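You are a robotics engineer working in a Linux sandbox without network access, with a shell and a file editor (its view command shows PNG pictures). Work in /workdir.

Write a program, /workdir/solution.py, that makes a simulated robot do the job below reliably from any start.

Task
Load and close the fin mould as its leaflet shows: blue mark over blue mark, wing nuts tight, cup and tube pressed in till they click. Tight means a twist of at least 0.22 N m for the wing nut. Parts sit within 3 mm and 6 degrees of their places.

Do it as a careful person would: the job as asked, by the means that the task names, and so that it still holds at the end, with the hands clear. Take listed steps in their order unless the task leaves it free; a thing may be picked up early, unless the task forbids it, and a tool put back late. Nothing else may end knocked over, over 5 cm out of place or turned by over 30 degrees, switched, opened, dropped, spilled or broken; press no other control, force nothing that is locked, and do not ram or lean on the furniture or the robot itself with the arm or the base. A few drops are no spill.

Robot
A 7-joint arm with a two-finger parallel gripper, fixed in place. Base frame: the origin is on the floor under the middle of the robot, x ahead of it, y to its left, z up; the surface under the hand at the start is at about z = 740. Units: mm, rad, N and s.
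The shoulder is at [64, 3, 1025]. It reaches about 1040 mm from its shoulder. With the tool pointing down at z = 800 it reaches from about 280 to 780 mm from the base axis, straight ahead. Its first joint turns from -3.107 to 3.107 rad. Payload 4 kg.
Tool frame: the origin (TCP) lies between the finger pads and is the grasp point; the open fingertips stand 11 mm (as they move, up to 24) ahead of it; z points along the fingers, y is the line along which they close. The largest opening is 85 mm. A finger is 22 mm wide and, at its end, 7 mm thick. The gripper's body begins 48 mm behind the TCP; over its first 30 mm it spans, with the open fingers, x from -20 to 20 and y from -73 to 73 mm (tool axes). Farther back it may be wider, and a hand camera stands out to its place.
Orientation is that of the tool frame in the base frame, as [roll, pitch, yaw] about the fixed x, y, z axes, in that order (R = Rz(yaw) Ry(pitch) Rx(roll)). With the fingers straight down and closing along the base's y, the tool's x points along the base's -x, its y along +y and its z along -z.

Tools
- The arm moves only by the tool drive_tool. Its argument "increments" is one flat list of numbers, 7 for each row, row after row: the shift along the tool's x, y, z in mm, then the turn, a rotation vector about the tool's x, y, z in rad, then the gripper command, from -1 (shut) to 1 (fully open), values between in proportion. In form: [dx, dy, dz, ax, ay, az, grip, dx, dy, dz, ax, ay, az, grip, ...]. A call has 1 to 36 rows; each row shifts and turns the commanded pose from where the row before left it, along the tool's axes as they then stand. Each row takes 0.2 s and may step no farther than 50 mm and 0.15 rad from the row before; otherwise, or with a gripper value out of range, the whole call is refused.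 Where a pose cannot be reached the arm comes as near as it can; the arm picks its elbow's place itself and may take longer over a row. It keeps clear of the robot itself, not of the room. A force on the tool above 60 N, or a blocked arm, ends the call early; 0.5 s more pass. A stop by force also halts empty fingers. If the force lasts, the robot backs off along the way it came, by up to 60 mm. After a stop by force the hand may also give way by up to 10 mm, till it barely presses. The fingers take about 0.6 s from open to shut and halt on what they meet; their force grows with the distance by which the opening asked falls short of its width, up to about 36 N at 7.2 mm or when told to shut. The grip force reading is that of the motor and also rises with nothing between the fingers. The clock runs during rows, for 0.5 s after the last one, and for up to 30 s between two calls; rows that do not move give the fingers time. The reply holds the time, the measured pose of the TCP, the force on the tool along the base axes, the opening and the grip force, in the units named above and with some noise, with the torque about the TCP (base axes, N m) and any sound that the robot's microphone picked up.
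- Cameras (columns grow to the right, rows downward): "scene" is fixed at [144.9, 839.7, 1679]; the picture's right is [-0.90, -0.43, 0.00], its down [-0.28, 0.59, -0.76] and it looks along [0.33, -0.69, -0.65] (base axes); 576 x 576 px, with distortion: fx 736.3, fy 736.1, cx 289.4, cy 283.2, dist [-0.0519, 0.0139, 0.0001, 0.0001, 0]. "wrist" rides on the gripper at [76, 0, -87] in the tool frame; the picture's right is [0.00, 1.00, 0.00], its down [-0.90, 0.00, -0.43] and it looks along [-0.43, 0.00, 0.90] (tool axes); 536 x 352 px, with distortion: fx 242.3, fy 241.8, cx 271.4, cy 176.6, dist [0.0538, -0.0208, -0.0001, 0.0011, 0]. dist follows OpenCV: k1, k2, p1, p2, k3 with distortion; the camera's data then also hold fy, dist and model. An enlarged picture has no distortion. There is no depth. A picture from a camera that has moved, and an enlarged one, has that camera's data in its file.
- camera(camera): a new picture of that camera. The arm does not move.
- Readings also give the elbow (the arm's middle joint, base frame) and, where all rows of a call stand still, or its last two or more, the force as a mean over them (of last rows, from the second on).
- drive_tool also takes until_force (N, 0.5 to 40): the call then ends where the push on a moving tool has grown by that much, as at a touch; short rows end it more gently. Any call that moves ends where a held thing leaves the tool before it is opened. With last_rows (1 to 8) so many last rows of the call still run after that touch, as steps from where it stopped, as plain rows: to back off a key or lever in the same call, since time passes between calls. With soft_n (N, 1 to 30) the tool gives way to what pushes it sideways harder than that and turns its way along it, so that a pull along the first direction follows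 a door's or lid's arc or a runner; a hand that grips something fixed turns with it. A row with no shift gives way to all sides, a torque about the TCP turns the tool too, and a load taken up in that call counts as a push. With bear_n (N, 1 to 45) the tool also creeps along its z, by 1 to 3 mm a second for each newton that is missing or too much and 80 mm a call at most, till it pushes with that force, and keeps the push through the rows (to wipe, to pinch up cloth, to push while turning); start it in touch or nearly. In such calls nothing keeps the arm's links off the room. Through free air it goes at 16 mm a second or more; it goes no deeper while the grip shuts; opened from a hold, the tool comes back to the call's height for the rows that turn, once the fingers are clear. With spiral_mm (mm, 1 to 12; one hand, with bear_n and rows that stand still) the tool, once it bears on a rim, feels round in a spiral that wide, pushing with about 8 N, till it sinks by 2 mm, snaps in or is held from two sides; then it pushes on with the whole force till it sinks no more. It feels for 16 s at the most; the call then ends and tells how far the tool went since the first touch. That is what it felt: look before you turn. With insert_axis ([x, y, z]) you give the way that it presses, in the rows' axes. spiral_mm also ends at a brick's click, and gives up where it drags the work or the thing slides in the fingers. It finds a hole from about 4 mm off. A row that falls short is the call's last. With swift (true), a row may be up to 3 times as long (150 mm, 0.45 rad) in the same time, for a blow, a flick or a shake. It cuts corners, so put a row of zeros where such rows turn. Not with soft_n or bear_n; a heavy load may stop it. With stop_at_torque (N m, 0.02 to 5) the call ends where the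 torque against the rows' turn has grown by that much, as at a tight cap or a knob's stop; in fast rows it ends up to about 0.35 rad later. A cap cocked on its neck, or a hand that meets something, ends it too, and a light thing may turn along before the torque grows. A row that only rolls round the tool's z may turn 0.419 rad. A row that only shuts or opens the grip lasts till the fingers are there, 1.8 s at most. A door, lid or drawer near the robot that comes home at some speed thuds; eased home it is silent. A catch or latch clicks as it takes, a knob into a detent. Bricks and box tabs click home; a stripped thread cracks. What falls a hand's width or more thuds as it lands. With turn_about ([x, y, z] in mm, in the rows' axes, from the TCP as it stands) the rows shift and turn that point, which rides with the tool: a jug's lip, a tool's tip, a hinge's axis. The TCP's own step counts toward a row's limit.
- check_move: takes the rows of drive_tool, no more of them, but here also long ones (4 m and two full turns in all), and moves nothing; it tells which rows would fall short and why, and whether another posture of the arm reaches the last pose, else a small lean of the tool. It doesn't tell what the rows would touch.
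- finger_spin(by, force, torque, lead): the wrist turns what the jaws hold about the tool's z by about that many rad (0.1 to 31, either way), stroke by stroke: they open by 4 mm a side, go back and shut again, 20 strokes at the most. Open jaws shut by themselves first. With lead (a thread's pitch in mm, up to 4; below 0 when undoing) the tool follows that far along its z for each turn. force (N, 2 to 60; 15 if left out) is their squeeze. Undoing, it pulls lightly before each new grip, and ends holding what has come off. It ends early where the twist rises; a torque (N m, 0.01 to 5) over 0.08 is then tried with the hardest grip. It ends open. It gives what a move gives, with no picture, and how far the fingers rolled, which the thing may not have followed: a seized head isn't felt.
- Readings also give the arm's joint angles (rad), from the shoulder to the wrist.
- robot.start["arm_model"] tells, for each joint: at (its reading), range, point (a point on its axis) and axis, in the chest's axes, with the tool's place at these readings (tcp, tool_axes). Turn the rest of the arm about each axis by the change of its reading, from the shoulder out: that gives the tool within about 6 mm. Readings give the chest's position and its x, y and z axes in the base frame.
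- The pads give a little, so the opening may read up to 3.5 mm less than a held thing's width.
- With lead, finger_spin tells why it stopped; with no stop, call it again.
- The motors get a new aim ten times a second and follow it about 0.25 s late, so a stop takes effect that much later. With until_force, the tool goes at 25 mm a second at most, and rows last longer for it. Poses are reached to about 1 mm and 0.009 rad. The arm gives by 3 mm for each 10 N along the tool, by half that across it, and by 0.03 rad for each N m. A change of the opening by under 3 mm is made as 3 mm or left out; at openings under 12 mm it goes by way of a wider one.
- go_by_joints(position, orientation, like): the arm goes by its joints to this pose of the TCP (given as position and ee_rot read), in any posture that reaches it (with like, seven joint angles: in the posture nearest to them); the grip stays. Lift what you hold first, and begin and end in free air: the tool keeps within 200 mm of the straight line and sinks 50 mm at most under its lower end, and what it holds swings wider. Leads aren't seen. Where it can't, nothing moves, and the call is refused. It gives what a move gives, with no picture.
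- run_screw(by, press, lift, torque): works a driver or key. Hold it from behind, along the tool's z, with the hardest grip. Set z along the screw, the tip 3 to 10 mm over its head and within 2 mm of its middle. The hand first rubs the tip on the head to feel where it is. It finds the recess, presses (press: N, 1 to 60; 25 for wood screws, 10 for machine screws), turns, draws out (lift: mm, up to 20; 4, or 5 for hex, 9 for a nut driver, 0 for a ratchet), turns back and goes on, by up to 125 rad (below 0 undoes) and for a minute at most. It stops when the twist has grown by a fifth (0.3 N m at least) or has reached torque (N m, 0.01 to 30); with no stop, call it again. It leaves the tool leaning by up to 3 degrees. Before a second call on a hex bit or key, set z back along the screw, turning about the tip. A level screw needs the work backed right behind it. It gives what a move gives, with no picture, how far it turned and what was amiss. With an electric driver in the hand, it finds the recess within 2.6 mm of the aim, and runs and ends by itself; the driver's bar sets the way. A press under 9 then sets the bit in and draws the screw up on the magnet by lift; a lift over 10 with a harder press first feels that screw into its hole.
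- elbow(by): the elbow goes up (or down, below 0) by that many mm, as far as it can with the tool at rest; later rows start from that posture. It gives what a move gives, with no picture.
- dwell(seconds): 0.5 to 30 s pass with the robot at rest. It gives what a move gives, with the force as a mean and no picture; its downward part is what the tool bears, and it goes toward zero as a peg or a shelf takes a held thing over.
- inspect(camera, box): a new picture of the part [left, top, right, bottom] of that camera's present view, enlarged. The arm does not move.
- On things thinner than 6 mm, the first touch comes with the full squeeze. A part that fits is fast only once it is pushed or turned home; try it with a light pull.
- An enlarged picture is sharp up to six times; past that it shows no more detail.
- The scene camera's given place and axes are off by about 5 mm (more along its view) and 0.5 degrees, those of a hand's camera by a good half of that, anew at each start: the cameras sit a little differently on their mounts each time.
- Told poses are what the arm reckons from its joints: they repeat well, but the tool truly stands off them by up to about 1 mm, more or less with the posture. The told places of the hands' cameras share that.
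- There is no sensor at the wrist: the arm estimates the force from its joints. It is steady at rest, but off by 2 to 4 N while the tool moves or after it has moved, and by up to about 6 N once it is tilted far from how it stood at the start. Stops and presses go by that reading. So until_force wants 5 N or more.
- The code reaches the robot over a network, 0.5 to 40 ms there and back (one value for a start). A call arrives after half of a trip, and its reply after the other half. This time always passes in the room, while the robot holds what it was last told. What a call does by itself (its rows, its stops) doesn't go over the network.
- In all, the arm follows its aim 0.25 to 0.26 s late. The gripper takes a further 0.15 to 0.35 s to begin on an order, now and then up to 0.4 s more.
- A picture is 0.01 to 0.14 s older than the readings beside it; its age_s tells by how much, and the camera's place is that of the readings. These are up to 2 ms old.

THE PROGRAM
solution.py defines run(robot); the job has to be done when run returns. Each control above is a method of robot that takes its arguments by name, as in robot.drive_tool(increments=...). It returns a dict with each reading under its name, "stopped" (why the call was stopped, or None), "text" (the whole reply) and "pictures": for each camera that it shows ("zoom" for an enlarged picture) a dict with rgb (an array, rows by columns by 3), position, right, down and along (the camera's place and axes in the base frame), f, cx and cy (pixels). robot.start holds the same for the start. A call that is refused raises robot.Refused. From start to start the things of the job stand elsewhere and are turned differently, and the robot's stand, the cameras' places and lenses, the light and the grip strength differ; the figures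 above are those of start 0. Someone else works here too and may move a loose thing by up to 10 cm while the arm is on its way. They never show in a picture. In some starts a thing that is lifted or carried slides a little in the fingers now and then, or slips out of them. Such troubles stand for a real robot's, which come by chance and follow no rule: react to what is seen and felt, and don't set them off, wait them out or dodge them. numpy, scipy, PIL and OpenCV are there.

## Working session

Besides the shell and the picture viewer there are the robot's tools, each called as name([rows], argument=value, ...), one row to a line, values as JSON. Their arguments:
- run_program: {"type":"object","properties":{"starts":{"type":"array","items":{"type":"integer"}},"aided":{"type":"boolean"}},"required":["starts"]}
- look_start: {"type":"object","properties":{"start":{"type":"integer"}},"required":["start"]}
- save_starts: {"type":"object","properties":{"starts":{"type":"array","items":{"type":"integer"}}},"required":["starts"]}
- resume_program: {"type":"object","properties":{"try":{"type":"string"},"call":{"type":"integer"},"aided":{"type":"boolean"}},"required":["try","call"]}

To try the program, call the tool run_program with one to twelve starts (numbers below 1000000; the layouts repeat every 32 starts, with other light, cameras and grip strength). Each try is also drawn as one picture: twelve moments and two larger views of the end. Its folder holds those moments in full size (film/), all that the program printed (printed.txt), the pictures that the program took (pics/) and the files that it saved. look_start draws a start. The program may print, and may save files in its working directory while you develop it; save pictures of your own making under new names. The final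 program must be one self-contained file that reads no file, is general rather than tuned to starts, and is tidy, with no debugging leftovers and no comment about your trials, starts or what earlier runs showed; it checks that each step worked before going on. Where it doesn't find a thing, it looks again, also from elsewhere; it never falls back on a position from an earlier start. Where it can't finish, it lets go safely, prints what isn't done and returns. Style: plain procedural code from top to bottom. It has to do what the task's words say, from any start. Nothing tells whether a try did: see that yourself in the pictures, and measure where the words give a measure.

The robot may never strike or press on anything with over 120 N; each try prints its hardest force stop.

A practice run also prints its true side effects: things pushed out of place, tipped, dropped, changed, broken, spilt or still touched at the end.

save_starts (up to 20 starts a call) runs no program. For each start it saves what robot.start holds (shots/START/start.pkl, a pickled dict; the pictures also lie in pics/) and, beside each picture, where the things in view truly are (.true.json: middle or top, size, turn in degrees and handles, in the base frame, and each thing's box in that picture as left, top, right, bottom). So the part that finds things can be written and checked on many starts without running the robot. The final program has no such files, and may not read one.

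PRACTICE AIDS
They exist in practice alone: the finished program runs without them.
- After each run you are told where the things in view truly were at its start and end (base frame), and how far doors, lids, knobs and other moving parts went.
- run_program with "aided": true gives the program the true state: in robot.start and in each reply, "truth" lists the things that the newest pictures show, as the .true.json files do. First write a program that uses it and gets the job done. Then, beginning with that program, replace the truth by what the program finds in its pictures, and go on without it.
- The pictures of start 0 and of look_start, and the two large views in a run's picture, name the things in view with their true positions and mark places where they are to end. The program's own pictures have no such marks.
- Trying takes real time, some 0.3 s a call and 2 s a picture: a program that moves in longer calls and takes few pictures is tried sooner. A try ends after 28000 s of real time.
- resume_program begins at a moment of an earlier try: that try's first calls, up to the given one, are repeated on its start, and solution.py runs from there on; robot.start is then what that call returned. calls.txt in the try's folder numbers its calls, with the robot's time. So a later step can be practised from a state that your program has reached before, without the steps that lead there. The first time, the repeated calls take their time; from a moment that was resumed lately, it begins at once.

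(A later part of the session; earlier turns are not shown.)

```bash
cd /workdir && cat src/c_fit.py src/d_world.py
```

```text
# ---------------------------------------------------------------- pictures and fitting

OPPONENT = np.array([[0.33, 0.33, 0.33], [0.9, -0.9, 0], [0.45, 0.45, -0.9]], np.float32)


def make_view(picture, tool, width, held=()):
    """A picture with its camera, and with the fingers and held thing that hide parts of it."""
    rgb = picture['rgb'].astype(np.float32)
    colour = cv2.GaussianBlur(rgb @ OPPONENT.T, (0, 0), 1.0)
    light = cv2.blur(colour[..., 0], (61, 61)) + 20
    fingers = shape([block(*box) + block(*[(-1, 1)] * 3) for box in hand_boxes(width)[:9]])
    return Bag(rgb=rgb, colour=colour / light[..., None], told=tool @ lens.nominal, f=picture['f'],
               centre=np.array([picture['cx'], picture['cy']]), size=np.array(rgb.shape[1::-1]),
               screens=[(fingers, tool), *held], fields={}, masks={})


def camera_of(view):
    return view.told @ lens.mount


def project(view, points):
    seen = apply(inv(camera_of(view)), points)
    return view.centre + view.f * lens.scale * seen[..., :2] / np.maximum(seen[..., 2:], 1)


def cast(view, pixels, z):
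    """Where the rays through these pixels meet the level z."""
    C = camera_of(view)
    flat = (np.asarray(pixels, float) - view.centre) / (view.f * lens.scale)
    rays = flat @ C[:3, :2].T + C[:3, 2]
    return C[:3, 3] + rays * (z - C[2, 3]) / rays[..., 2:]


def within(view, pixels, border=3):
    return ((pixels > border) & (pixels < view.size - 1 - border)).all(-1)


def pixels_per_mm(view, point):
    return view.f / max(apply(inv(view.told), point)[2], 50)


def sample(image, pixels):
    return cv2.remap(image, pixels.astype(np.float32), None, cv2.INTER_LINEAR, borderMode=cv2.BORDER_REPLICATE)


def hidden(eye, points, screens):
    """Which points lie behind or inside any solid of the screens."""
    gone = np.zeros(len(points), bool)
    for form, T in screens:
        back = inv(T)
        start, ends = apply(back, eye), apply(back, points)
        for planes in form.planes:
            a = planes[:, :3] @ start + planes[:, 3] + 0.15
            b = ends @ planes[:, :3].T + planes[:, 3] + 0.15
            crossing = a / np.where(a == b, 1e-9, a - b)
            enter = np.where(a > b, crossing, 0).max(1)
            leave = np.where(a < b, crossing, 2).min(1)
            gone |= (enter < leave) & (norm(ends - start) * (1 - enter) > 2.5)
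    return gone


def edges(form, T, view, screens=()):
    """Points on the edges that a shape at T shows in the view, and the edges' normals there."""
    eye = camera_of(view)[:3, 3]
    lines = list(form.marks)
    for solid in form.solids:
        hull = cv2.convexHull(project(view, apply(T, solid)).astype(np.float32), returnPoints=False)
        lines.append(along(solid[hull.ravel()], form.spacing))
    points = apply(T, np.vstack([line[0] for line in lines]))
    ways = np.vstack([line[1] for line in lines]) @ T[:3, :3].T
    pixels = project(view, points)
    normals = unit(project(view, points + 0.1 * ways) - pixels)[:, ::-1] * (1, -1)
    shown = within(view, pixels)
    shown[shown] = ~hidden(eye, points[shown], [(form, T), *view.screens, *screens])
    return points[shown], normals[shown]


def edge_field(view, blur):
    """Strength (0 to 1) and doubled direction of the colour edges, seen at this scale in pixels."""
    blur = max(1.0, round(2 * blur) / 2)
    if blur not in view.fields:
        smooth = cv2.GaussianBlur(view.colour, (0, 0), blur) if blur > 1 else view.colour
        down, right = np.gradient(smooth * blur, axis=(0, 1))
        xx, yy, xy = (right ** 2).sum(2), (down ** 2).sum(2), (right * down).sum(2)
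        view.fields[blur] = np.dstack([xx - yy, 2 * xy]) / (xx + yy + 0.025 ** 2)[..., None]
    return view.fields[blur]


def agreement(form, T, views, shifts, blur, screens=()):
    """How well the pictures show the shape's edges (about 0 to 1), for each shift of T."""
    total, count = np.zeros(len(shifts)), 0
    for view in views:
        points, normals = edges(form, T, view, screens)
        if len(points):
            field = edge_field(view, blur * pixels_per_mm(view, points[0]))
            doubled = np.stack([normals[:, 0] ** 2 - normals[:, 1] ** 2, 2 * normals.prod(1)], 1)
            total += np.einsum('spc,pc->s', sample(field, project(view, points + shifts[:, None])), doubled)
            count += len(points)
    return total / (count + 10)


def quality(form, T, views, screens=()):
    return agreement(form, T, views, np.zeros((1, 3)), 0.35, screens)[0]


def slide_search(form, guesses, views, reach, step, screens=()):
    """Each guess, slid sideways to where it agrees best with the pictures; the best come first."""
    line = np.arange(-reach, reach + step / 2, step)
    shifts = block(line, line, [0])
    found = []
    for T in guesses:
        scores = agreement(form, T, views, shifts, 0.6 * step, screens) - 0.004 * norm(shifts)
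        found.append((scores.max(), pose(shifts[scores.argmax()]) @ T))
    return [T for _, T in sorted(found, key=lambda item: -item[0])]


def snap(view, points, normals, window):
    """Offset in pixels from each point to the nearest strong edge along its normal, and a weight."""
    reach = max(window * pixels_per_mm(view, points[0]), 2.0)
    steps = np.linspace(-reach, reach, 2 * int(min(reach, 12) * 2) + 1)
    lines = project(view, points)[:, None] + steps[None, :, None] * normals[:, None]
    half = normals[:, None] * max(0.75, reach / 12)
    slope = norm(sample(view.colour, lines + half) - sample(view.colour, lines - half))
    peaks = (slope[:, 1:-1] >= slope[:, :-2]) & (slope[:, 1:-1] > slope[:, 2:])
    best = (peaks * np.sqrt(slope[:, 1:-1]) * np.exp(-(steps[1:-1] / reach) ** 2)).argmax(1)
    rows = np.arange(len(points))
    a, b, c = (slope[rows, best + k] for k in range(3))
    offset = steps[best + 1] + (steps[1] - steps[0]) * (a - c) / np.minimum(2 * (a - 2 * b + c), -1e-6)
    return offset, peaks[rows, best] * b ** 2 / (b ** 2 + 0.06 ** 2)


def refine(form, T, views, leeway, windows=(2, 1.2, 0.7, 0.5), screens=(), axes=np.eye(3), calibrate=False):
    """Fit the pose T of a shape to the pictures.

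    leeway tells how far it may be off along and about the axes.
    With calibrate, the camera's mount and focal length are fitted too.
    """
    pivot = pose(apply(T, form.middle))
    pivot[:3, :3] = np.transpose(axes)
    leeway = np.array([*leeway, *([4, 4, 4, 0.01, 0.01, 0.01, 0.01] if calibrate else [])]) + 1e-6
    mount, scale = lens.mount, lens.scale

    def motion(x):
        if calibrate:
            lens.mount, lens.scale = mount @ pose(x[6:9], x[9:12]), scale * (1 + x[12])
        return pivot @ pose(x[:3], x[3:6]) @ inv(pivot)

    x = np.zeros(len(leeway))
    for window in windows:
        M = motion(x)
        pairs = []
        for view in views:
            points, normals = edges(form, M @ T, view, screens)
            if len(points):
                offset, weight = snap(view, points, normals, window)
                goal = project(view, points) + offset[:, None] * normals
                pairs.append((view, apply(inv(M), points), normals / pixels_per_mm(view, points[0]), goal, weight))
        if not pairs:
            break

        def misses(x):
            M = motion(x)
            return np.concatenate([((project(view, apply(M, points)) - goal) * normals).sum(1)
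                                   for view, points, normals, goal, _ in pairs])

        weight = np.concatenate([pair[4] for pair in pairs])
        miss = misses(x)
        slopes = np.stack([misses(x + nudge) - miss for nudge in np.diag(leeway * 1e-3)], 1) * 1e3
        step = np.zeros(len(x))
        for _ in range(5):
            trust = weight / (1 + ((miss + slopes @ step) / (0.4 * window)) ** 2) / 0.6 ** 2
            step = -np.linalg.solve(slopes.T * trust @ slopes + np.eye(len(x)), slopes.T @ (trust * miss) + x / leeway)
        x = x + step * leeway
    return motion(x) @ T


# ---------------------------------------------------------------- what stands where

MAP_CORNER, MAP_SIZE = np.array([50, -750]), np.array([1100, 1500])


def mould_kind():
    return 'closed' if any(step.kind == 'top' for step in world.done) else 'base'


def seated():
    """The parts that sit in the mould, each as (shape, pose)."""
    return [(SHAPES[step.kind], world.mould @ step.seat) for step in world.done if step.kind != 'top']


def scenery(skip=None):
    """Everything known but the one thing to skip, each as (shape, pose)."""
    mould = [] if world.mould is None else [(SHAPES[mould_kind()], world.mould), *seated()]
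    return mould + world.leaflet + world.obstacles + [(SHAPES[t.kind], t.T) for t in world.loose if t is not skip]


def around(T, form, skip=None):
    """The known things that are near enough to hide a part of this one."""
    middle = apply(T, form.middle)
    return [(other, at) for other, at in scenery(skip)
            if norm(apply(at, other.middle) - middle) < other.radius + form.radius + 40]


def height_map(things):
    """The height of the highest thing over each square millimetre of the bench."""
    heights = np.full(MAP_SIZE, BENCH, np.float32)
    for form, T in things:
        for solid, planes in zip(form.solids, form.planes):
            corners = apply(T, solid)
            outline = cv2.convexHull((corners[:, :2] - MAP_CORNER).round().astype(np.int32))[:, 0]
            low = np.clip(outline.min(0), 0, MAP_SIZE - 1)
            inside = np.zeros(np.clip(outline.max(0) + 1, low + 1, MAP_SIZE) - low, np.uint8)
            cv2.fillConvexPoly(inside, np.ascontiguousarray((outline - low)[:, ::-1], np.int32), 1)
            cells = np.argwhere(inside) + low
            roofs = planes @ inv(T)
            roofs = roofs[roofs[:, 2] > 0.2]
            z = -((cells + MAP_CORNER) @ roofs[:, :2].T + roofs[:, 3]) / roofs[:, 2]
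            z = np.clip(z.min(1), corners[:, 2].min(), corners[:, 2].max())
            heights[tuple(cells.T)] = np.maximum(heights[tuple(cells.T)], z)
    return heights


def widened(heights, margin):
    return cv2.dilate(heights, cv2.getStructuringElement(cv2.MORPH_ELLIPSE, (2 * margin + 1,) * 2))


def height_at(heights, points):
    cells = np.clip((points[..., :2] - MAP_CORNER + 0.5).astype(int), 0, MAP_SIZE - 1)
    return heights[cells[..., 0], cells[..., 1]]


def headroom(heights, poses, points):
    """For each pose, how far the points that ride on it could sink before they meet something."""
    placed = apply(poses, points)
    return (placed[..., 2] - height_at(heights, placed)).min(-1)


# ---------------------------------------------------------------- finding things

def turns(count, tilt=np.eye(4), full=2 * np.pi):
    return [spin(full * i / count) @ tilt for i in range(count)]


def flips(*angles):
    return [spin(angle + half) for angle in angles for half in (0, np.pi)]


def looks(count, colour, areas, anchor, least, standing, lying=()):
    """count: how many the job has. colour, areas (square mm), anchor: the patch that gives one away, and
    where on it that lies. least: the quality that a true fit has. standing, lying: the ways that it rests.
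    """
    return Bag(count=count, colour=colour, areas=areas, anchor=anchor, least=least, standing=standing, lying=lying)


LOOKS = {
    'base': looks(1, 'blue', (150, 800), (-45, -46.5, FACE), 0.55, flips(-0.05, 0, 0.05)),
    'closed': looks(1, 'blue', (150, 800), (-45, -46.5, LID), 0.55, flips(-0.05, 0, 0.05)),
    'top': looks(1, 'blue', (150, 800), (-45, -46.5, 18), 0.58, flips(-0.05, 0, 0.05)),
    'core': looks(1, 'green', (3000, 9000), (37, 5, 17), 0.58, flips(-0.2, -0.15, -0.1, -0.05)),
    'cup': looks(1, 'red', (400, 2200), (0, 0, 22), 0.6, turns(1),
                 turns(24, lean(1.35)) + turns(24, lean(1.57)) + turns(24, lean(1.8))),
    'tube': looks(1, 'grey', (40, 1100), (0, 0, 38), 0.5, turns(1), turns(36, lean(np.pi / 2))),
    'nut': looks(2, 'grey', (90, 1000), (0, 0, 7), 0.42, turns(12, full=np.pi), turns(24, pose(turn=(2.06, 0, 0)))),
    'bush': looks(2, 'brass', (25, 420), (0, 0, 15), 0.52, turns(1), turns(12, lean(np.pi / 2), np.pi)),
    'dowel': looks(2, 'grey', (14, 420), (0, 0, 35), 0.44, turns(1), turns(18, lean(np.pi / 2), np.pi)),
}


def colour_mask(view, colour):
    if not view.masks:
        logs = np.log(cv2.GaussianBlur(view.rgb, (0, 0), 0.8) + 8)
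        a, b = logs[..., 0] - logs[..., 1], logs[..., 1] - logs[..., 2]
        ground = cv2.medianBlur(np.clip(128 + 100 * (a + b), 0, 255).astype(np.uint8), 81) / 100 - 1.28
        pale = (abs(a) < 0.1) & (abs(b) < 0.14)
        view.masks.update(blue=(a < -0.3) & (b < -0.33), green=(a < -0.07) & (b > 0.13),
                          red=(a > 0.62) & (b < a - 0.45), brass=(b > 0.42) & (b > a + 0.3),
                          pale=pale, grey=pale & (abs(a + b - ground) > 0.11))
    return cv2.morphologyEx(view.masks[colour].astype(np.uint8), cv2.MORPH_OPEN, np.ones((2, 2), np.uint8))


def patches(views, colour, smallest, largest):
    """Patches of a colour on the bench; those seen most steeply come first."""
    found = []
    for view in views:
        for contour in cv2.findContours(colour_mask(view, colour), cv2.RETR_EXTERNAL, cv2.CHAIN_APPROX_NONE)[0]:
            outline = cast(view, contour[:, 0], BENCH)
            moments = cv2.moments(cv2.convexHull(outline[:, :2].astype(np.float32)))
            if smallest < moments['m00'] < largest:
                place = np.array([moments['m10'] / moments['m00'], moments['m01'] / moments['m00'], BENCH])
                found.append(Bag(view=view, outline=outline, place=place, pixel=project(view, place),
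                                 whole=within(view, contour[:, 0], 0).all(),
                                 way=np.arctan2(2 * moments['mu11'], moments['mu20'] - moments['mu02']) / 2))
    return sorted(found, key=lambda patch: norm(patch.place - patch.view.told[:3, 3]))


def find_leaflet(views):
    """The leaflet, as a wedge that leans back from the first long sharp border of its white."""
    points = np.zeros((0, 3))
    for patch in patches(views, 'pale', 3000, np.inf):
        sharp = norm(sample(edge_field(patch.view, 1.5), project(patch.view, patch.outline)[None])[0]) > 0.6
        points = np.vstack([points, patch.outline[sharp]])
    points = points[(points[:, 0] > 550) & (abs(points[:, 1] - 50) < 400)]
    lines = []
    for angle in np.arange(-0.6, 0.6, 0.015):
        local = apply(spin(-angle), points)
        for offset in np.unique(local[:, 0] // 4) * 4:
            run = np.unique(local[abs(local[:, 0] - offset) < 4, 1] // 5) * 5
            if len(run) >= 16:
                run = max((run[(run >= first) & (run < first + 430)] for first in run), key=len)
                lines.append(Bag(length=len(run), angle=angle, offset=offset, ends=np.percentile(run, (2, 98))))
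    if not lines:
        return []
    longest = max(lines, key=lambda line: line.length)
    foot = min((line for line in lines if line.angle == longest.angle and line.length > 0.6 * longest.length),
               key=lambda line: line.offset)
    spare = max(15, 435 - np.ptp(foot.ends))
    wedge = [(x, y, z) for x, z in ((0, 0), (0, 8), (125, 270), (200, 0)) for y in foot.ends + (-spare, spare)]
    return [(shape([np.array(wedge)]), spin(foot.angle) @ pose((foot.offset, 0, BENCH)))]


def rested(form, turn, floor):
    """The shape, turned so, with its lowest point on that floor."""
    return pose((0, 0, floor - apply(turn, form.corners)[:, 2].min())) @ turn


def upright(T):
    return T[2, 2] > 0.999


def best_fit(kind, guesses, views, reach, step, screens=(), slack=0.0):
    """The best of the guesses, fitted to the pictures, and its quality."""
    form = SHAPES[kind]
    middle = apply(guesses[0], form.middle)
    views = [v for v in views if within(v, project(v, middle), -0.5 * form.radius * pixels_per_mm(v, middle))]
    corners = apply(guesses[0], form.corners)
    views.sort(key=lambda view: norm(middle - view.told[:3, 3]) - 500 * within(view, project(view, corners)).mean())
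    pair = views[:1] + [view for view in views if norm(view.told[:3, 3] - views[0].told[:3, 3]) > 20][:1]
    fits = []
    for T in slide_search(form, guesses, pair, reach, step, screens)[:6 if kind == 'cup' else 3]:
        leeway = (3, 3, slack, 0, 0, 0.1) if upright(T) else (3, 3, 2 + slack, 0.1, 0.1, 0.1)
        windows = (6, 4, 2, 1.2, 0.8) if form.radius > 50 else (2.5, 1.5, 1, 0.6)
        T = refine(form, T, views, leeway, windows, screens)
        fits.append((quality(form, T, views, screens), T))
    return max(fits, key=lambda fit: fit[0])


def covered(patch, flat_too):
    """Whether a known thing explains the patch. Large flat ones may be left out, since parts can lie on them."""
    things = [(Bag(planes=[planes for solid, planes in zip(form.solids, form.planes)
                           if flat_too or np.ptp(solid, axis=0).max() < 60]), T) for form, T in scenery()]
    return hidden(camera_of(patch.view)[:3, 3], patch.place[None], things + world.leaflet)[0]


def floors_under(patch, heights, rise):
    """The levels on which a thing may rest whose point, so high over them, shows in the patch."""
    levels = BENCH + np.array([0, 12, 17.5, FACE, LID])[:, None]
    spots = cast(patch.view, patch.pixel, levels + rise)
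    near = height_at(heights, spots[:, None] + block((-4, 4), (-4, 4), [0]))
    floors = list(levels[(abs(near - levels) < 2).any(1), 0])
    return floors + [BENCH + FLOOR] * (BENCH + FACE in floors)


def search(kind, views, lying=False, floor=None, slack=0.0):
    """(quality, pose) of all that looks like such a thing on that floor, or else on whatever is under it."""
    sort, form = LOOKS[kind], SHAPES[kind]
    ways, anchor = (sort.lying, form.middle) if lying else (sort.standing, sort.anchor)
    heights = height_map(scenery())
    found, tried = [], []
    for patch in patches(views, sort.colour, *sort.areas) if ways else []:
        if not patch.whole or covered(patch, floor == BENCH):
            continue
        rests = [rested(form, spin(patch.way) @ way, 0) for way in ways]
        for level in [floor] if floor else floors_under(patch, heights, apply(rests[0], anchor)[2]):
            points = [apply(T, anchor) for T in rests]
            spots = [cast(patch.view, patch.pixel, level + point[2]) for point in points]
            if spots[0][0] > 260 and all(norm(spots[0] - other) > 5 for other in tried):
                tried.append(spots[0])
                guesses = [pose(spot - point) @ T for spot, point, T in zip(spots, points, rests)]
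                found.append(best_fit(kind, guesses, views, 7.5, 1.5, around(guesses[0], form), slack))
    return [fit for fit in found if fit[0] > sort.least]
```

```bash
cd /workdir && cat src/e_arm.py src/f_look.py
```

```text
# ---------------------------------------------------------------- moving the arm

DOWN = pose(turn=(np.pi, 0, 0))
STILL = [0.0] * 6


def note(reply):
    arm.reply, arm.width = reply, reply['grip_width']
    arm.tool = pose(reply['position'])
    arm.tool[:3, :3] = Rotation.from_euler('xyz', reply['ee_rot']).as_matrix()
    heard = ''.join(line for line in reply['text'].splitlines() if line.startswith('heard'))
    arm.clicked |= 'snap' in heard or 'click' in heard


def drive(rows, **guards):
    """Run the rows; tell whether one of the guards stopped them."""
    for first in range(0, len(rows), 36):
        increments = [float(value) for row in rows[first:first + 36] for value in (*row, arm.grip)]
        note(arm.robot.drive_tool(increments=increments, **guards))
        stop = arm.reply['stopped']
        if arm.held and ('left the tool' in (stop or '') or arm.width < arm.held.width - 4):
            kind, arm.held = arm.held.kind, None
            raise Trouble(f'the {kind} slipped out of the fingers')
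        if stop and not guards:
            raise Trouble(stop)
        if stop:
            return True
    return False


def set_opening(width):
    arm.grip = float(np.clip(width / 42.5 - 1, -1, 1))


def jaws(width):
    set_opening(width)
    drive([STILL])


def raised(T, by):
    return pose(UP * by) @ T


def rows_through(poses, step, turn_step=0.14):
    rows = []
    for A, B in zip(poses, poses[1:]):
        change = inv(A) @ B
        shift, turn = change[:3, 3], turn_of(change)
        count = int(max(norm(shift) / step, norm(turn) / turn_step)) + 1
        rows += [[*apply(pose(turn=-turn * i / count), shift / count), *turn / count] for i in range(count)]
    return rows


def glide(goal, step=12, **guards):
    return drive(rows_through([arm.tool, goal], step) + [STILL] * (not guards), **guards)


def off_by(goal):
    """How far the tool is from the goal, in mm at the fingers."""
    change = inv(arm.tool) @ goal
    return norm(change[:3, 3]) + 60 * norm(turn_of(change))


def settle(goal, tolerance=0.6):
    for _ in range(4):
        if off_by(goal) < tolerance:
            break
        glide(goal)


def lower(distance, force, step=3):
    """Go straight down till something pushes back; tell whether it did."""
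    return glide(raised(arm.tool, -distance), step, until_force=force)


def posture(poses):
    """With the elbow up: the wrist's distance from the shoulder, its bend and its roll."""
    forward = poses[..., :3, 2]
    line = poses[..., :3, 3] - arm.hand * forward - arm.shoulder
    stretch, way = norm(line), unit(line)
    cosine = np.clip((arm.fore ** 2 + stretch ** 2 - arm.upper ** 2) / (2 * arm.fore * stretch), -1, 1)[..., None]
    forearm = cosine * way - np.sqrt(1 - cosine ** 2) * np.cross(way, unit(np.cross(UP, way)))
    hinge = np.cross(forearm, forward)
    roll = np.arctan2((hinge * poses[..., :3, 0]).sum(-1), -(hinge * poses[..., :3, 1]).sum(-1))
    return stretch, np.arctan2(norm(hinge), (forearm * forward).sum(-1)), roll


def swing(a, b):
    """The least turn that takes direction a to direction b."""
    axis = np.cross(a, b)
    return unit(axis) * np.arctan2(norm(axis), a @ b)


def sweep(A, B, step):
    """Poses from A to B: the wrist goes straight and rolls the way that keeps it off its stops."""
    tilt = swing(A[:3, 2], B[:3, 2])
    twist = bearing((inv(pose(turn=tilt) @ A) @ B)[:3, 0])
    start, end = (apply(T, (0, 0, -arm.hand)) for T in (A, B))
    options = []
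    for twist in (twist, twist - np.copysign(2 * np.pi, twist)):
        count = int(max(norm(end - start) / step, abs(twist) / 0.13, norm(tilt) / 0.08)) + 2
        poses = []
        for share in np.linspace(0, 1, count):
            T = pose(turn=tilt * share) @ A @ spin(twist * share)
            T[:3, 3] = start + (end - start) * share + arm.hand * T[:3, 2]
            poses.append(T)
        _, bend, roll = posture(np.array(poses))
        roll = np.unwrap(roll)
        roll += 2 * np.pi * np.round((arm.reply['joint angles'][6] - roll[0]) / (2 * np.pi))
        options.append((abs(roll[-1]), bend.min(), np.array(poses)))
    return min(options, key=lambda option: option[0])[1:]


def hand_points(width):
    points = []
    for i, box in enumerate(hand_boxes(width)):
        spacing = 6 if i < 8 and i % 4 < 2 else 12 if i < 9 else 24
        grid = block(*(np.linspace(*ends, int(np.ceil(np.ptp(ends) / spacing)) + 1) for ends in box))
        points.append(grid[np.any([np.isin(grid[:, k], box[k]) for k in range(3)], 0)])
    return np.vstack(points)


def load_points():
    if not arm.held:
        return np.zeros((0, 3))
    form = SHAPES[arm.held.kind]
    foot = form.solids[0].min(0), form.solids[0].max(0)
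    sole = block(*(np.arange(foot[0][k], foot[1][k], 12) for k in (0, 1)), [foot[0][2]])
    return apply(arm.held.T, np.vstack([form.corners, sole[:len(sole) * (form.radius > 50)]]))


def route(goal):
    """Rows to the goal that pass just over everything on the way."""
    step = 22 if arm.held else 40
    bend, poses = sweep(arm.tool, goal, step)
    if bend < 0.3:
        middle = poses[len(poses) // 2]
        middle = about(middle[:3, 3], pose(turn=swing(middle[:3, 2], -UP))) @ middle
        poses = np.concatenate([sweep(arm.tool, middle, step)[1], sweep(middle, goal, step)[1][1:]])
    heights = np.maximum(widened(height_map(scenery()), 12) + 9, BENCH + 24)
    points = np.vstack([hand_points(arm.width), hand_points(42.5 * (arm.grip + 1)), load_points()])
    need = np.maximum(0, -headroom(heights, poses, points))
    index = np.arange(len(poses))
    lifts = (need - 0.7 * step * np.maximum(0, abs(index[:, None] - index) - 1)).max(1)
    poses = [raised(T, lift) for T, lift in zip(poses, lifts)]
    rise = rows_through([arm.tool, poses[0]], 12) + [STILL] if lifts[0] > 0.5 else []
    sink = [STILL] + rows_through([poses[-1], goal], 10) if lifts[-1] > 0.5 else []
    return rise + rows_through(poses, 1.2 * step) + sink + [STILL]


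def unwind():
    """Go to a plain posture, elbow up, high over the middle of the bench."""
    home = np.array([520, 0, BENCH + 260])
    glide(raised(arm.tool, max(0, BENCH + 200 - arm.tool[2, 3])), 30)
    glide(pose((min(0, 600 - arm.tool[0, 3]), 0, 0)) @ arm.tool, 30)
    note(arm.robot.go_by_joints(position=home.tolist(), orientation=[np.pi, 0, np.pi / 2],
                                like=[0, 0.4, 0, 1.5, 0, 1.2, 1.5]))


def travel(goal):
    if arm.reply['joint angles'][5] < 0 and not arm.held:
        unwind()
    drive(route(goal))
    if off_by(goal) > 8:
        unwind()
        drive(route(goal))
    if off_by(goal) > 8:
        raise Trouble('the arm fell short of a pose')


# ---------------------------------------------------------------- planning grips and views

def strain(poses, roll=None):
    """How awkward the poses are for the arm; endless where it cannot take them and rise from them."""
    stretch, bend, rolls = posture(poses)
    farthest = np.maximum(stretch, posture(raised(poses, 55))[0])
    limit = arm.upper + arm.fore - 7
    tilt = np.arccos(np.clip(-poses[..., 2, 2], -1, 1))
    cost = (tilt / 0.8) ** 2 + np.maximum(0, farthest - limit + 25) / 40 + np.maximum(0, 0.6 - bend)
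    if roll is None:
        cost += 0.4 * (rolls / 2.7) ** 6 + 0.04 * abs(rolls - arm.reply['joint angles'][6])
    else:
        cost += 0.5 * abs(rolls - roll)
    able = (farthest < limit) & (stretch > 255) & (bend > 0.35) & (bend < 1.95) & (abs(rolls) < 2.7) & (tilt < 1.2)
    return np.where(able, cost, np.inf)


def danger_maps(things):
    """Height maps with growing margins, each with the price of coming into it."""
    heights = height_map(things)
    return [(widened(heights, margin), price) for margin, price in ((2, np.inf), (5, 0.8), (10, 0.3))]


def pose_costs(poses, widths, maps, roll=None):
    """Strain, plus a price for coming near things with the hand at these openings."""
    cost = strain(poses, roll)
    points = np.vstack([hand_points(width) for width in widths])
    for some, (heights, price) in [(points[::15], maps[0])] + [(points, entry) for entry in maps]:
        left = np.isfinite(cost)
        if left.any():
            cost[left] += np.where(headroom(heights, poses[left], some) < 0.9, price, 0)
    return cost


def grip_choices(point, width, ways, pads, price=0.0):
    """Tool poses in a part's frame that put the point at each (across, depth) of the pads, at every tilt."""
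    choices = [(pose(point) @ way @ DOWN @ lean(tilt) @ pose((-across, 0, depth - tip(width))),
                price + 0.08 * abs(across) + 1.2 / depth)
               for way, tilt, (across, depth) in product(ways, np.radians(np.arange(-105, 106, 7.5)), pads)]
    return Bag(width=width, poses=np.array([T for T, _ in choices]), prices=np.array([p for _, p in choices]))


def end_to_end(length, depth):
    """Grips on the two ends of a lying round part."""
    ways = [pose(turn=(side * np.pi / 2, 0, 0)) for side in (-1, 1)]
    grips = grip_choices((0, 0, length / 2), length, ways, [(0, depth)], 2.0)
    return Bag(width=length, poses=grips.poses[14::29], prices=grips.prices[14::29])


SHALLOW = [(0, 4), (-5, 4), (5, 4), (-8, 3), (8, 3)]
DEEP = [(0, 12), (0, 7), (-5, 7), (5, 7)]
GRIPS = {
    'dowel': [grip_choices((0, 0, 29), 10, turns(1), DEEP + SHALLOW), end_to_end(36, 3)],
    'bush': [grip_choices((0, 0, z), 14, turns(1), SHALLOW, price) for z, price in ((13.5, 0), (9, 0.3))]
    + [end_to_end(17, 5)],
    'core': [grip_choices((x, 0, 13.5), 56, turns(2), SHALLOW, price) for x, price in ((28, 0), (12, 0.5))],
    'top': [grip_choices((2, 0, 36), 18, turns(2), DEEP)],
    'nut': [grip_choices((0, 0, 8.5), 15, turns(2), SHALLOW),
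            grip_choices((0, 0, 15), 42, flips(np.pi / 2), DEEP + SHALLOW, 1.0)],
    'cup': [grip_choices((0, 0, 26), 31.6, turns(1), DEEP + SHALLOW[:1]), end_to_end(40, 11)],
    'tube': [grip_choices((0, 0, z), 13, turns(1), DEEP + SHALLOW, price) for z, price in ((40, 0), (45, 0.2))]
    + [end_to_end(50, 4)],
}
ROUND = ('dowel', 'bush', 'cup', 'tube')


def grip_tables(thing, starts, goals, straight):
    """For each sort of grip and opening, the costs of its grips at each start and at each goal."""
    for grips in GRIPS[thing.kind][:1 if straight else None]:
        able = np.isfinite(strain(starts[:, None] @ grips.poses)).any(0)
        able &= (grips.poses[:, 2, 2] < -0.9999) | (not straight)
        tools = goals[:, None] @ grips.poses[able]
        places = pose_costs(tools, (grips.width, grips.width + 8), thing.there, 2.0 if straight else None)
        places += grips.prices[able] + np.maximum(0, -0.6 * tools[..., 2, 0])
        useful = np.isfinite(places).any(0)
        poses = grips.poses[able][useful]
        for gap, price in ((14, 0), (7, 0.6), (3, 1.5)) if useful.any() else ():
            picks = pose_costs(starts[:, None] @ poses, (grips.width, grips.width + gap), thing.here) + price
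            yield Bag(poses=poses, width=grips.width, opening=grips.width + gap, picks=picks, places=places[:, useful])


def alike(kind, T, count):
    """The pose, and those that look the same since the part is round or has two like ends."""
    poses = T @ np.array(turns(count if kind in ROUND else 1))
    if kind in ('dowel', 'bush') and not upright(T):
        poses = np.concatenate([poses, poses @ about(SHAPES[kind].middle, DOWN)])
    return poses


def plan(thing, goals, straight=False, onward=0.0):
    """The cheapest way to take the thing and bring it to one of the goals, each with its onward cost.

    straight asks for the fingers along the part's axis, with the wrist wound back for screwing.
    """
    starts = alike(thing.kind, thing.T, 24 if upright(thing.T) else 48)
    best = Bag(cost=np.inf)
    for table in grip_tables(thing, starts, goals, straight):
        places = table.places + np.reshape(onward, (-1, 1))
        total = table.picks.min(0) + places.min(0)
        k = total.argmin()
        if total[k] < best.cost:
            best = Bag(cost=total[k], grip=table.poses[k], width=table.width, opening=table.opening,
                       start=starts[table.picks[:, k].argmin()], goal=goals[places[:, k].argmin()])
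    return best


def handy_places(thing, ways):
    """The thing, turned in these ways, on a few spots of free bench at an easy reach."""
    form = SHAPES[thing.kind]
    room = cv2.distanceTransform((height_map(scenery(thing)) <= BENCH).astype(np.uint8), cv2.DIST_L2, 5)
    spots = block(np.arange(430, 660, 15), np.arange(-260, 400, 15), [BENCH])
    worth = np.minimum(height_at(room, spots), form.radius + 70) - 0.03 * norm(spots - thing.T[:3, 3])
    poses = []
    for _ in range(4):
        spot = spots[worth.argmax()]
        if not poses or height_at(room, spot) > form.radius + 15:
            rests = [rested(form, way, BENCH) for way in ways]
            poses += [pose((spot - apply(T, form.middle)) * (1, 1, 0)) @ T for T in rests]
        worth[norm(spots - spot) < 70] = -np.inf
    return np.array(poses)


def plan_via(thing, places, goals, straight=False):
    """The cheapest way to put the thing at one of the places, from where it is to go on to a goal."""
    starts = np.concatenate([alike(thing.kind, T, 2) for T in places])
    onward = np.full(len(places), 99.0)
    for table in grip_tables(thing, starts, goals, straight):
        onward = np.minimum(onward, (table.picks + table.places.min(0)).reshape(len(places), -1).min(1))
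    good = onward < onward.min() + 0.6
    stops = np.concatenate([alike(thing.kind, T, 1 if upright(T) else 24) for T in places[good]])
    return plan(thing, stops, onward=np.repeat(onward[good] + 0.5, len(stops) // good.sum()))


def plan_move(thing, goals, straight, content):
    """A way to a goal; where that costs more than one is content with, maybe one to a handier place first."""
    form = SHAPES[thing.kind]
    thing.here = thing.there = danger_maps(scenery(thing))
    if thing.kind in ('top', 'nut'):
        thing.here = danger_maps(scenery(thing) + [(Bag(solids=form.solids[:1], planes=form.planes[:1]), thing.T)])
    ways = [plan(thing, goals, straight)]
    standing = handy_places(thing, turns(24))
    if ways[0].cost > content:
        ways.append(plan_via(thing, standing, goals, straight))
    if min(way.cost for way in ways) > content + 1 and not upright(thing.T):
        ways.append(plan_via(thing, handy_places(thing, turns(12, thing.T)), standing[::2]))
    way = min(ways, key=lambda way: way.cost)
    if way.cost > 50:
        raise Trouble(f'no way to bring the {thing.kind} to the mould')
    way.direct = way is ways[0]
    return way


def vantage(point, sight):
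    """An easy tool pose from which the camera has the point at these coordinates of its own."""
    seen = apply(lens.nominal, sight)
    poses = np.array([pose(point) @ spin(angle) @ DOWN @ lean(tilt) @ pose(-seen)
                      for angle, tilt in product(round_about(24), (0, -0.25, 0.25, -0.5, 0.5))])
    costs = pose_costs(raised(poses, -15), [arm.width], danger_maps(scenery()))
    if not np.isfinite(costs.min()):
        raise Trouble('no place to look from')
    return poses[costs.argmin()]


# ---------------------------------------------------------------- looking

def photo(box, with_load=True):
    picture = arm.robot.inspect(camera='wrist', box=[float(edge) for edge in box])['pictures']['zoom']
    held = [(SHAPES[arm.held.kind], arm.tool @ arm.held.T)] if arm.held and with_load else []
    return make_view(picture, arm.tool, arm.width, held)


def look(point, radius, with_load=True):
    """An enlarged picture of what lies within the radius of the point."""
    seen = apply(inv(arm.tool @ lens.nominal @ lens.mount), point)
    depth = max(seen[2], 40)
    half = lens.size / 2 * np.clip(2 * radius * lens.f / depth / lens.size[1], 1 / 6, 1)
    middle = np.clip(lens.centre + lens.f * seen[:2] / depth, half, lens.size - half)
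    return photo([*(middle - half), *(middle + half)], with_load)


def look_twice(point, radius, distance):
    """Pictures of the point from two sides."""
    set_opening(85)
    views = []
    for side in (-55, 55):
        travel(vantage(point, (side, -20, distance)))
        views.append(look(point, radius))
    return views


def scan():
    """Overlapping pictures of the whole bench; each scan looks from other places than the one before."""
    world.scans += 1
    heading, x = ((np.pi / 2, 550), (-np.pi / 2, 535), (np.pi / 2, 510))[(world.scans - 1) % 3]
    jaws(85)
    rows = np.linspace(-460, 460, 9)
    views = []
    for y in rows[::-1] if arm.tool[1, 3] > 0 else rows:
        travel(pose((x - 30 * (abs(y) > 400), y, BENCH + 250)) @ spin(heading) @ DOWN)
        for left in (0, 0.245, 0.49):
            views.append(photo(np.array([left, 0.05, left + 0.51, 0.56]) * np.tile(lens.size, 2)))
    return views


def fit_mould(views, screens=()):
    """Fit the mould's pose anew, since it slides easily; tell whether the pictures bear it out."""
    form, screens = SHAPES[mould_kind()], [*screens, *seated()]
    guesses = [world.mould @ spin(angle) for angle in (0, -0.02, 0.02, -0.04, 0.04)]
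    T = slide_search(form, guesses, views, 7.5, 1.5, screens)[0]
    T = refine(form, T, views, (2, 2, 0, 0, 0, 0.02), screens=screens)
    good = quality(form, T, views, screens) > 0.42
    if good:
        world.mould = T
    return good


def find_mould(views):
    if world.mould is not None and fit_mould(views):
        return
    world.mould = None
    found = search(mould_kind(), views, floor=BENCH, slack=5)
    if not found:
        raise Trouble('the mould is not to be seen')
    T = max(found, key=lambda fit: fit[0])[1]
    world.mould = raised(T, BENCH - T[2, 3])


def calibrate(views):
    """Fit the camera's mount to pictures of the mould from several sides and heights."""
    middle = world.mould[:3, 3]
    heading = bearing(middle - arm.shoulder)
    views = list(views)
    for angle, end in ((2.2, -1), (0.8, 1), (-0.8, -1), (-2.2, 1)):
        point = apply(world.mould, (70 * end, 0, FACE))
        travel(raised(pose(point), 70) @ spin(heading + angle) @ DOWN)
        views += [look(point, 50), look(middle, 110)]
    for windows in ((8, 6, 4, 3, 2), (1.5, 1, 0.7)):
        world.mould = refine(SHAPES['base'], world.mould, views, (5, 5, 0, 0, 0, 0.05), windows, calibrate=True)
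    if quality(SHAPES['base'], world.mould, views) < 0.55:
        raise Trouble('the camera does not agree with the mould')


def usual_floor(kind):
    return BENCH + 10 * (kind == 'tube')


def collect(kind, views):
    """Note the things of this kind that are still missing.

    After the first survey they may have fallen anywhere, and what was not there at first is the more likely.
    """
    form = SHAPES[kind]
    missing = LOOKS[kind].count - sum(thing.kind == kind for thing in world.loose + world.done)
    if not missing:
        return
    found = [(score + 0.1, T) for score, T in search(kind, views, kind == 'cup', usual_floor(kind))]
    if world.first_views:
        found += search(kind, views, False, slack=1) + search(kind, views, True, slack=1)
        found = [(score - 0.7 * quality(form, T, world.first_views), T) for score, T in found]
    found = [(score - 0.2 * sum(norm(apply(T, form.middle) - spot) < 12 for spot in world.mirages), T)
             for score, T in found]
    for _, T in sorted(found, key=lambda fit: -fit[0]):
        middle = apply(T, form.middle)
        if missing and all(norm(apply(thing.T, SHAPES[thing.kind].middle) - middle) > 10 for thing in world.loose):
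            world.loose.append(Bag(kind=kind, T=T))
            missing -= 1


def find_block(views):
    """The drilled block is found by the tube that stands in it."""
    for thing in list(world.loose):
        if thing.kind == 'tube' and upright(thing.T) and abs(thing.T[2, 3] - usual_floor('tube')) < 2:
            guesses = [raised(thing.T, -10) @ turn @ pose((-18, 0, 0)) for turn in turns(90)]
            score, T = best_fit('block', guesses, views, 3, 3)
            if score > 0.35:
                world.loose.append(Bag(kind='block', T=T))


def survey():
    """Look over the whole bench and note afresh where everything is."""
    views = scan()
    world.leaflet = find_leaflet(views)
    known, world.loose = world.loose, []
    find_mould(views)
    if not world.first_views:
        collect('top', views)
        calibrate(views)
        world.loose = []
    for thing in known:
        screens = around(thing.T, SHAPES[thing.kind])
        score, thing.T = best_fit(thing.kind, [thing.T], views, 3, 1.5, screens)
        if score > (LOOKS[thing.kind].least - 0.05 if thing.kind in LOOKS else 0.3):
            world.loose.append(thing)
    for kind in ('top', 'core', 'cup', 'tube', 'nut', 'bush', 'dowel'):
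        collect(kind, views)
        if kind == 'tube' and all(thing.kind != 'block' for thing in world.loose):
            find_block(views)
    world.first_views = world.first_views or views
```

```bash
cd /workdir && cat src/g_job.py
```

```text
# ---------------------------------------------------------------- taking and putting down

def forget(thing):
    world.loose = [other for other in world.loose if other is not thing]


def recheck(thing, views, reach, slack=0.0):
    """Fit a loose thing to fresh pictures; it may have been moved."""
    form = SHAPES[thing.kind]
    middle, screens = apply(thing.T, form.middle), around(thing.T, form, thing)
    angles = np.linspace(-0.5, 0.5, 7) if reach > 2 and (thing.kind == 'nut' or not upright(thing.T)) else [0]
    guesses = [raised(about(middle, spin(angle)) @ thing.T, z) for angle in angles for z in {0, -slack, slack}]
    _, T = best_fit(thing.kind, guesses, views, reach, 0.75, screens, slack)
    if min(quality(form, T, [view], screens) for view in views) < LOOKS[thing.kind].least - 0.08:
        world.mirages.append(middle)
        forget(thing)
        raise Trouble(f'the {thing.kind} is not where it was')
    thing.T = T


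def examine(thing):
    """Measure a thing from two sides unless it stands as such things do; give the pictures."""
    form = SHAPES[thing.kind]
    if upright(thing.T) and abs(thing.T[2, 3] - usual_floor(thing.kind)) < 0.5:
        return []
    views = look_twice(apply(thing.T, form.middle), form.radius + 14, 175 + form.radius / 2)
    recheck(thing, views, 6, 3)
    return views


def fit_load(form, T, view, lifted):
    """The pose of the part in the fingers, and its quality.

    One picture leaves the distance open, so the smallest slide that explains it is taken:
    a lifted part slides down more readily than across, and it swings about the pads.
    """
    closing = arm.tool[:3, 1]
    across = unit(np.cross(closing, UP))
    axes = np.array([across, closing, np.cross(closing, across)])
    slides = block(np.arange(-5, 5.1, 1), np.arange(-1.5, 1.6, 0.5), np.arange(-6, 9.1, 0.75) if lifted else [0])
    prices = abs(slides) @ (0.04, 0.03, 0.015)
    pads = apply(arm.tool, (0, 0, tip(arm.width) - 6))
    fits = []
    for angle in np.arange(-12, 13) * 1.5 / max(form.radius, 35) if lifted else [0]:
        swung = about(pads, pose(turn=closing * angle)) @ T
        scores = agreement(form, swung, [view], slides @ axes, 0.5) - prices - 0.8 * abs(angle) - 0.05 * (angle != 0)
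        fits.append((scores.max(), pose(slides[scores.argmax()] @ axes) @ swung))
    leeway = (0.3 + form.radius / 100, 0.5, 0.1, 0.004, 0.008 * lifted, 0.02)
    T = refine(form, max(fits, key=lambda fit: fit[0])[1], [view], leeway, (1.5, 1, 0.7, 0.5), axes=axes)
    return quality(form, T, [view]), T


def measure_load(lifted=True):
    form = SHAPES[arm.held.kind]
    T = arm.tool @ arm.held.T
    view = look(apply(T, form.middle), min(form.radius + 10, 100), with_load=False)
    score, T = fit_load(form, T, view, lifted)
    if score < 0.3:
        raise Trouble(f'the {arm.held.kind} is not seen in the fingers')
    arm.held.T = inv(arm.tool) @ T


def take(thing, way, views):
    form = SHAPES[thing.kind]
    thing.T = way.start
    fingertips = apply(thing.T @ way.grip, (0, 0, tip(way.width)))
    hover = apply(thing.T, form.corners)[:, 2].max() + 18 - fingertips[2]
    set_opening(way.opening)
    travel(raised(thing.T @ way.grip, hover))
    recheck(thing, [*views, look(apply(thing.T, form.middle), min(form.radius + 14, 110))], 1.5 if views else 6)
    grip = thing.T @ way.grip
    settle(raised(grip, hover), 1.0)
    for force in (7, 12):
        if not lower(arm.tool[2, 3] - grip[2, 3], force, 5):
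            break
    if arm.tool[2, 3] > grip[2, 3] + 2.5:
        for side in (-1, 1):
            fingertip = apply(arm.tool, (0, side * (arm.width / 2 + 9), tip(arm.width)))
            world.obstacles.append((shape([block((-3, 3), (-3, 3), (-20, 0))]), pose(fingertip)))
        raise Trouble(f'something is in the way of the fingers at the {thing.kind}')
    settle(grip)
    jaws(0)
    if abs(arm.width - way.width) > 3:
        jaws(way.opening)
        raise Trouble(f'the fingers did not close on the {thing.kind}')
    forget(thing)
    in_hand = inv(arm.tool) @ thing.T
    aside = apply(in_hand @ way.grip, (0, 0, tip(way.width)))[1]
    arm.held = Bag(kind=thing.kind, width=arm.width, home=thing.T, T=pose((0, -aside, 0)) @ in_hand)
    measure_load(lifted=False)


def let_go():
    """Open the fingers a little and draw them off; give the pose in which the part was left."""
    T, arm.held = arm.tool @ arm.held.T, None
    jaws(arm.width + 8)
    glide(raised(arm.tool, 30))
    return T


def put_down(goal):
    kind = arm.held.kind
    travel(raised(goal @ inv(arm.held.T), 14))
    measure_load()
    settle(raised(goal @ inv(arm.held.T), 10), 1.0)
    lower(12, 6)
    world.loose.append(Bag(kind=kind, T=let_go()))


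def fetch(step):
    """Take a part for this step, first moving it to a handier place if need be; give its goal."""
    for moves in range(4):
        things = [thing for thing in world.loose if thing.kind == step.kind]
        if not things:
            raise Trouble(f'no {step.kind} is to be seen')
        things.sort(key=lambda thing: norm(thing.T[:2, 3] - (world.mould @ step.seat)[:2, 3]))
        thing = things[step.setbacks // 2 % len(things)]
        views = examine(thing)
        goals = world.mould @ step.seat @ np.array(turns(1 if step.kind in ('core', 'top') else 24))
        way = plan_move(thing, goals, step.kind == 'nut', 3.2 + moves)
        take(thing, way, views)
        if way.direct:
            return inv(world.mould) @ way.goal
        put_down(way.goal)
    raise Trouble(f'the {step.kind} does not come to lie handily')


# ---------------------------------------------------------------- the steps of the job

LEAD = 1.25 / (2 * np.pi)


def step_at(kind, place, z, depth):
    """depth is the way from the part's first touch down to its seat."""
    return Bag(kind=kind, seat=pose((*place, z)), depth=depth, begun=False, setbacks=0)


def leaflet_steps():
    return ([step_at('dowel', hole, FACE - 16, 16) for hole in DOWEL_HOLES]
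            + [step_at('bush', pin, FLOOR, 14) for pin in PINS]
            + [step_at('core', np.mean(PINS, 0), FLOOR, 17), step_at('top', (0, 0), FACE, 26)]
            + [step_at('nut', stud, LID, 8) for stud in STUDS]
            + [step_at('cup', CUP_HOLE, LID - 8, 8), step_at('tube', VENT, LID - 8, 8)])


def over_seat(step, height):
    """The tool pose that has the held part so high over its seat, with the least turn of the hand."""
    goal = world.mould @ step.seat
    if step.kind not in ('core', 'top'):
        part = arm.tool @ arm.held.T
        goal[:3, :3] = (pose(turn=swing(part[:3, 2], UP)) @ part)[:3, :3]
    return raised(goal, height) @ inv(arm.held.T)


def way_left(step):
    return (arm.tool @ arm.held.T)[2, 3] - BENCH - step.seat[2, 3]


def check_mould(point, radius):
    if not fit_mould([look(point, radius)]):
        raise Trouble('the mould is not where it was')


def aim(step, ahead, aside):
    """Bring the held part just over its seat, going by pictures of both, with this offset."""
    for _ in range(3):
        measure_load()
        if step.kind != 'top':
            check_mould(apply(world.mould, step.seat[:3, 3] * (1, 1, 0) + UP * FACE), 75)
        goal = over_seat(step, step.depth + 10)
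        if not np.isfinite(strain(goal)) or step.kind == 'nut' and goal[2, 2] > -0.997:
            raise Trouble(f'the {step.kind} has turned in the fingers')
        if off_by(goal) < 2.5:
            break
        travel(goal)
    closing = arm.tool[:3, 1]
    settle(pose(ahead * np.cross(closing, UP) + aside * closing) @ over_seat(step, step.depth + 3), 0.45)


def sink(step):
    """Lower the held part into its seat; tell whether it has entered."""
    for force in (6, 11, 18):
        if 2.2 < way_left(step) and (force < 15 or 4.5 < way_left(step) < step.depth - 5):
            lower(way_left(step) + 0.7, force)
    return way_left(step) < 4.5


def start_thread(step):
    """Set the held nut on its stud and turn it; tell by a light pull whether the thread has caught."""
    lower(8, 6, 2)
    stud = (world.mould @ step.seat)[:3, 3]
    angles = np.linspace(0, arm.reply['joint angles'][6] + 2.4, 40)
    poses = [about(stud, spin(-angle)) @ raised(arm.tool, -1.8 - LEAD * angle) for angle in angles]
    drive(rows_through([arm.tool, *poses], 3), stop_at_torque=0.6)
    drive(rows_through([arm.tool, raised(arm.tool, 1.8)], 3))
    before = arm.tool
    caught = glide(raised(before, 6), 2, until_force=7) and arm.tool[2, 3] < before[2, 3] + 3
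    if not caught:
        travel(about(stud, spin(angles[-1])) @ raised(before, 10))
    return caught


def insert(step, goal):
    hover = raised(world.mould @ goal, step.depth + 10) @ inv(arm.held.T)
    if step.kind == 'top':
        aside = [pose(world.mould[:3, 1] * side + UP * 25) @ hover for side in (-125, 125)]
        travel(min(aside, key=lambda T: strain(T) + norm(T[:3, 3] - arm.tool[:3, 3]) / 500))
        check_mould(world.mould[:3, 3], 200)
        hover = over_seat(step, step.depth + 10)
    travel(hover)
    for offset in ((0, 0), (0, 0), (1.5, 0), (-1.5, 0), (0, 1.2), (0, -1.2), (3, 0), (-3, 0)):
        aim(step, *offset)
        step.begun, arm.clicked = True, False
        if start_thread(step) if step.kind == 'nut' else sink(step):
            let_go()
            return
        glide(over_seat(step, step.depth + 10), 5)
    raise Trouble(f'the {step.kind} does not go in')


def find_in_seat(step):
    """The pose of the part that stands in or over this seat, or None."""
    form = SHAPES[step.kind]
    middle = apply(world.mould @ step.seat, form.middle)
    views = look_twice(middle, max(form.radius + 20, 65), 185 + form.radius / 2)
    if not fit_mould(views, [(form, world.mould @ step.seat)]):
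        raise Trouble('the mould is not where it was')
    seat = world.mould @ step.seat
    screens = around(seat, form)
    ways = turns(18, full=np.pi) if step.kind == 'nut' else turns(1)
    guesses = [raised(seat @ way, z) for way in ways for z in np.arange(0, step.depth + 1, 2)]
    fits = [refine(form, T, views, (1, 1, 2, 0.03, 0.03, 0.1), (3, 2, 1.2, 0.7, 0.5)[form.radius < 50:], screens)
            for T in slide_search(form, guesses, views, 1, 1, screens)[:3]]
    score, T = max(((quality(form, T, views, screens), T) for T in fits), key=lambda fit: fit[0])
    return T if score > 0.35 else None


def proud(step, T):
    """By how much the part's highest side stands over its seat."""
    form = SHAPES[step.kind]
    return (apply(T, form.corners) - apply(world.mould @ step.seat, form.corners))[:, 2].max()


def press(step, T, force):
    """Push the part down: the cup in a grip from above, the others with the fingertips."""
    form = SHAPES[step.kind]
    opening, width, depth = (46, 31.6, 14) if step.kind == 'cup' else (0, 0, 0)
    head = apply(T, form.middle * (0.6, 0, 2))
    poses = np.array([pose(head) @ turn @ DOWN @ pose((0, 0, depth - tip(width))) for turn in turns(24)])
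    goal = poses[np.minimum(pose_costs(poses, [opening], danger_maps(scenery())), 100 + strain(poses)).argmin()]
    jaws(opening)
    travel(raised(goal, 25))
    settle(raised(goal, depth + 6))
    if depth:
        lower(depth + 6, 8)
        jaws(0)
    lower(arm.tool[2, 3] - goal[2, 3] + T[2, 3] - BENCH - step.seat[2, 3] + 4 + 0.3 * force, force, 2)
    if depth:
        glide(goal, 2, until_force=force)
        jaws(opening)
    glide(raised(goal, 25))


def twist_felt():
    """Turn on in small steps while the nut resists; give the twist that it bears in the end."""
    for count in range(14):
        drive([[0, 0, 0, 0, 0, 0.04], STILL, STILL])
        twist = arm.reply['ft_torque'][2]
        if twist > 0.6 or count > 5 and twist < 0.2:
            break
    return twist


def tighten(step, T):
    """Turn the nut down by half turns; tell whether it ended tight."""
    lowest = BENCH + step.seat[2, 3]
    foot = max(T[2, 3], lowest)
    centre = (world.mould @ step.seat)[:3, 3]

    def grip_at(heading):
        return pose((*centre[:2], max(foot, lowest) + 5.5 + tip(15))) @ spin(heading) @ DOWN

    heading = min(bearing(T[:3, 0]) + np.array([0, np.pi]), key=lambda h: abs(posture(grip_at(h))[2] - 0.4))
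    set_opening(56)
    travel(raised(grip_at(heading), 25))
    glide(grip_at(heading), 6)
    tight = False
    for _ in range(20):
        settle(grip_at(heading), 1.0)
        jaws(0)
        if not 12 < arm.width < 19:
            break
        while not tight and arm.reply['joint angles'][6] > -1.7:
            angle = min(arm.reply['joint angles'][6] + 1.9, 3.1)
            count = int(angle / (0.26 if foot > lowest + 1.2 else 0.13)) + 1
            before = arm.tool
            stopped = drive([[0, 0, LEAD * angle / count * (foot > lowest), 0, 0, angle / count]] * count,
                            stop_at_torque=0.4)
            foot -= LEAD * abs(turn_of(inv(before) @ arm.tool)[2])
            if not stopped:
                break
            tight = twist_felt() > 0.42
        heading = bearing(arm.tool[:3, 0]) + np.pi
        if tight:
            break
        jaws(56)
        drive([[0, 0, 0, 0, 0, -np.pi / 8]] * 8)
    jaws(56)
    glide(raised(arm.tool, 30))
    note(arm.robot.elbow(by=300))
    return tight


def do_step(step):
    T = find_in_seat(step) if step.begun else None
    if T is None:
        insert(step, fetch(step))
        T = find_in_seat(step)
    fast = step.kind not in ('nut', 'cup', 'tube') or step.kind != 'nut' and arm.clicked
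    for attempt in range(4):
        if T is None:
            raise Trouble(f'the {step.kind} is not in its seat')
        if fast and proud(step, T) < 2:
            step.seat = step.seat @ spin(bearing((inv(world.mould) @ T)[:3, 0]) * (step.kind == 'nut'))
            world.done.append(step)
            return
        if step.kind == 'nut':
            fast = tighten(step, T)
        else:
            press(step, T, 38 if step.kind in ('cup', 'tube') else 14)
            fast = fast or arm.clicked or attempt > 0
        T = find_in_seat(step)
    if T is not None and step.kind != 'nut':
        step.begun = False
        world.loose.append(Bag(kind=step.kind, T=T))
    raise Trouble(f'the {step.kind} does not go home')


# ---------------------------------------------------------------- the whole job

def begin(robot):
    arm.robot, arm.held, arm.clicked = robot, None, False
    note(robot.start)
    set_opening(arm.width)
    joints = np.array(robot.start['arm_model']['point'])
    arm.shoulder = np.array(robot.start['chest position']) + (*joints[0, :2], joints[1, 2])
    arm.upper, arm.fore = norm(joints[3] - joints[1]), norm(joints[5] - joints[3])
    arm.hand = norm(robot.start['arm_model']['tcp'] - joints[5])
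    picture = robot.camera(camera='wrist')['pictures']['wrist']
    camera = np.eye(4)
    camera[:3] = np.stack([picture[key] for key in ('right', 'down', 'along', 'position')], 1)
    lens.nominal, lens.mount, lens.scale = inv(arm.tool) @ camera, np.eye(4), 1.0
    view = make_view(picture, arm.tool, arm.width)
    lens.f, lens.centre, lens.size = view.f, view.centre, view.size
    world.mould, world.scans, world.first_views = None, 0, []
    world.done, world.loose, world.leaflet, world.obstacles, world.mirages = [], [], [], [], []


def clear_hand():
    """Put back what is held and rise from the bench."""
    try:
        if arm.held:
            put_down(arm.held.home)
    except Trouble as trouble:
        print('While putting back:', trouble)
        if arm.held:
            lower(arm.tool[2, 3] - BENCH, 6)
            let_go()
    glide(raised(arm.tool, max(0, BENCH + 130 - arm.tool[2, 3])), 15)


def run(robot):
    begin(robot)
    steps = leaflet_steps()
    lost = True
    while len(world.done) < len(steps) and steps[len(world.done)].setbacks < 10:
        step = steps[len(world.done)]
        try:
            if lost:
                clear_hand()
                unwind()
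                survey()
                lost = False
            do_step(step)
            print(f'The {step.kind} is in place.')
        except (Trouble, robot.Refused) as trouble:
            print(f'At the {step.kind}:', trouble)
            lost = True
            step.setbacks += 1
    clear_hand()
    left = [step.kind for step in steps[len(world.done):]]
    print('Not done: ' + ', '.join(left) if left else 'The mould is loaded and closed.')
```

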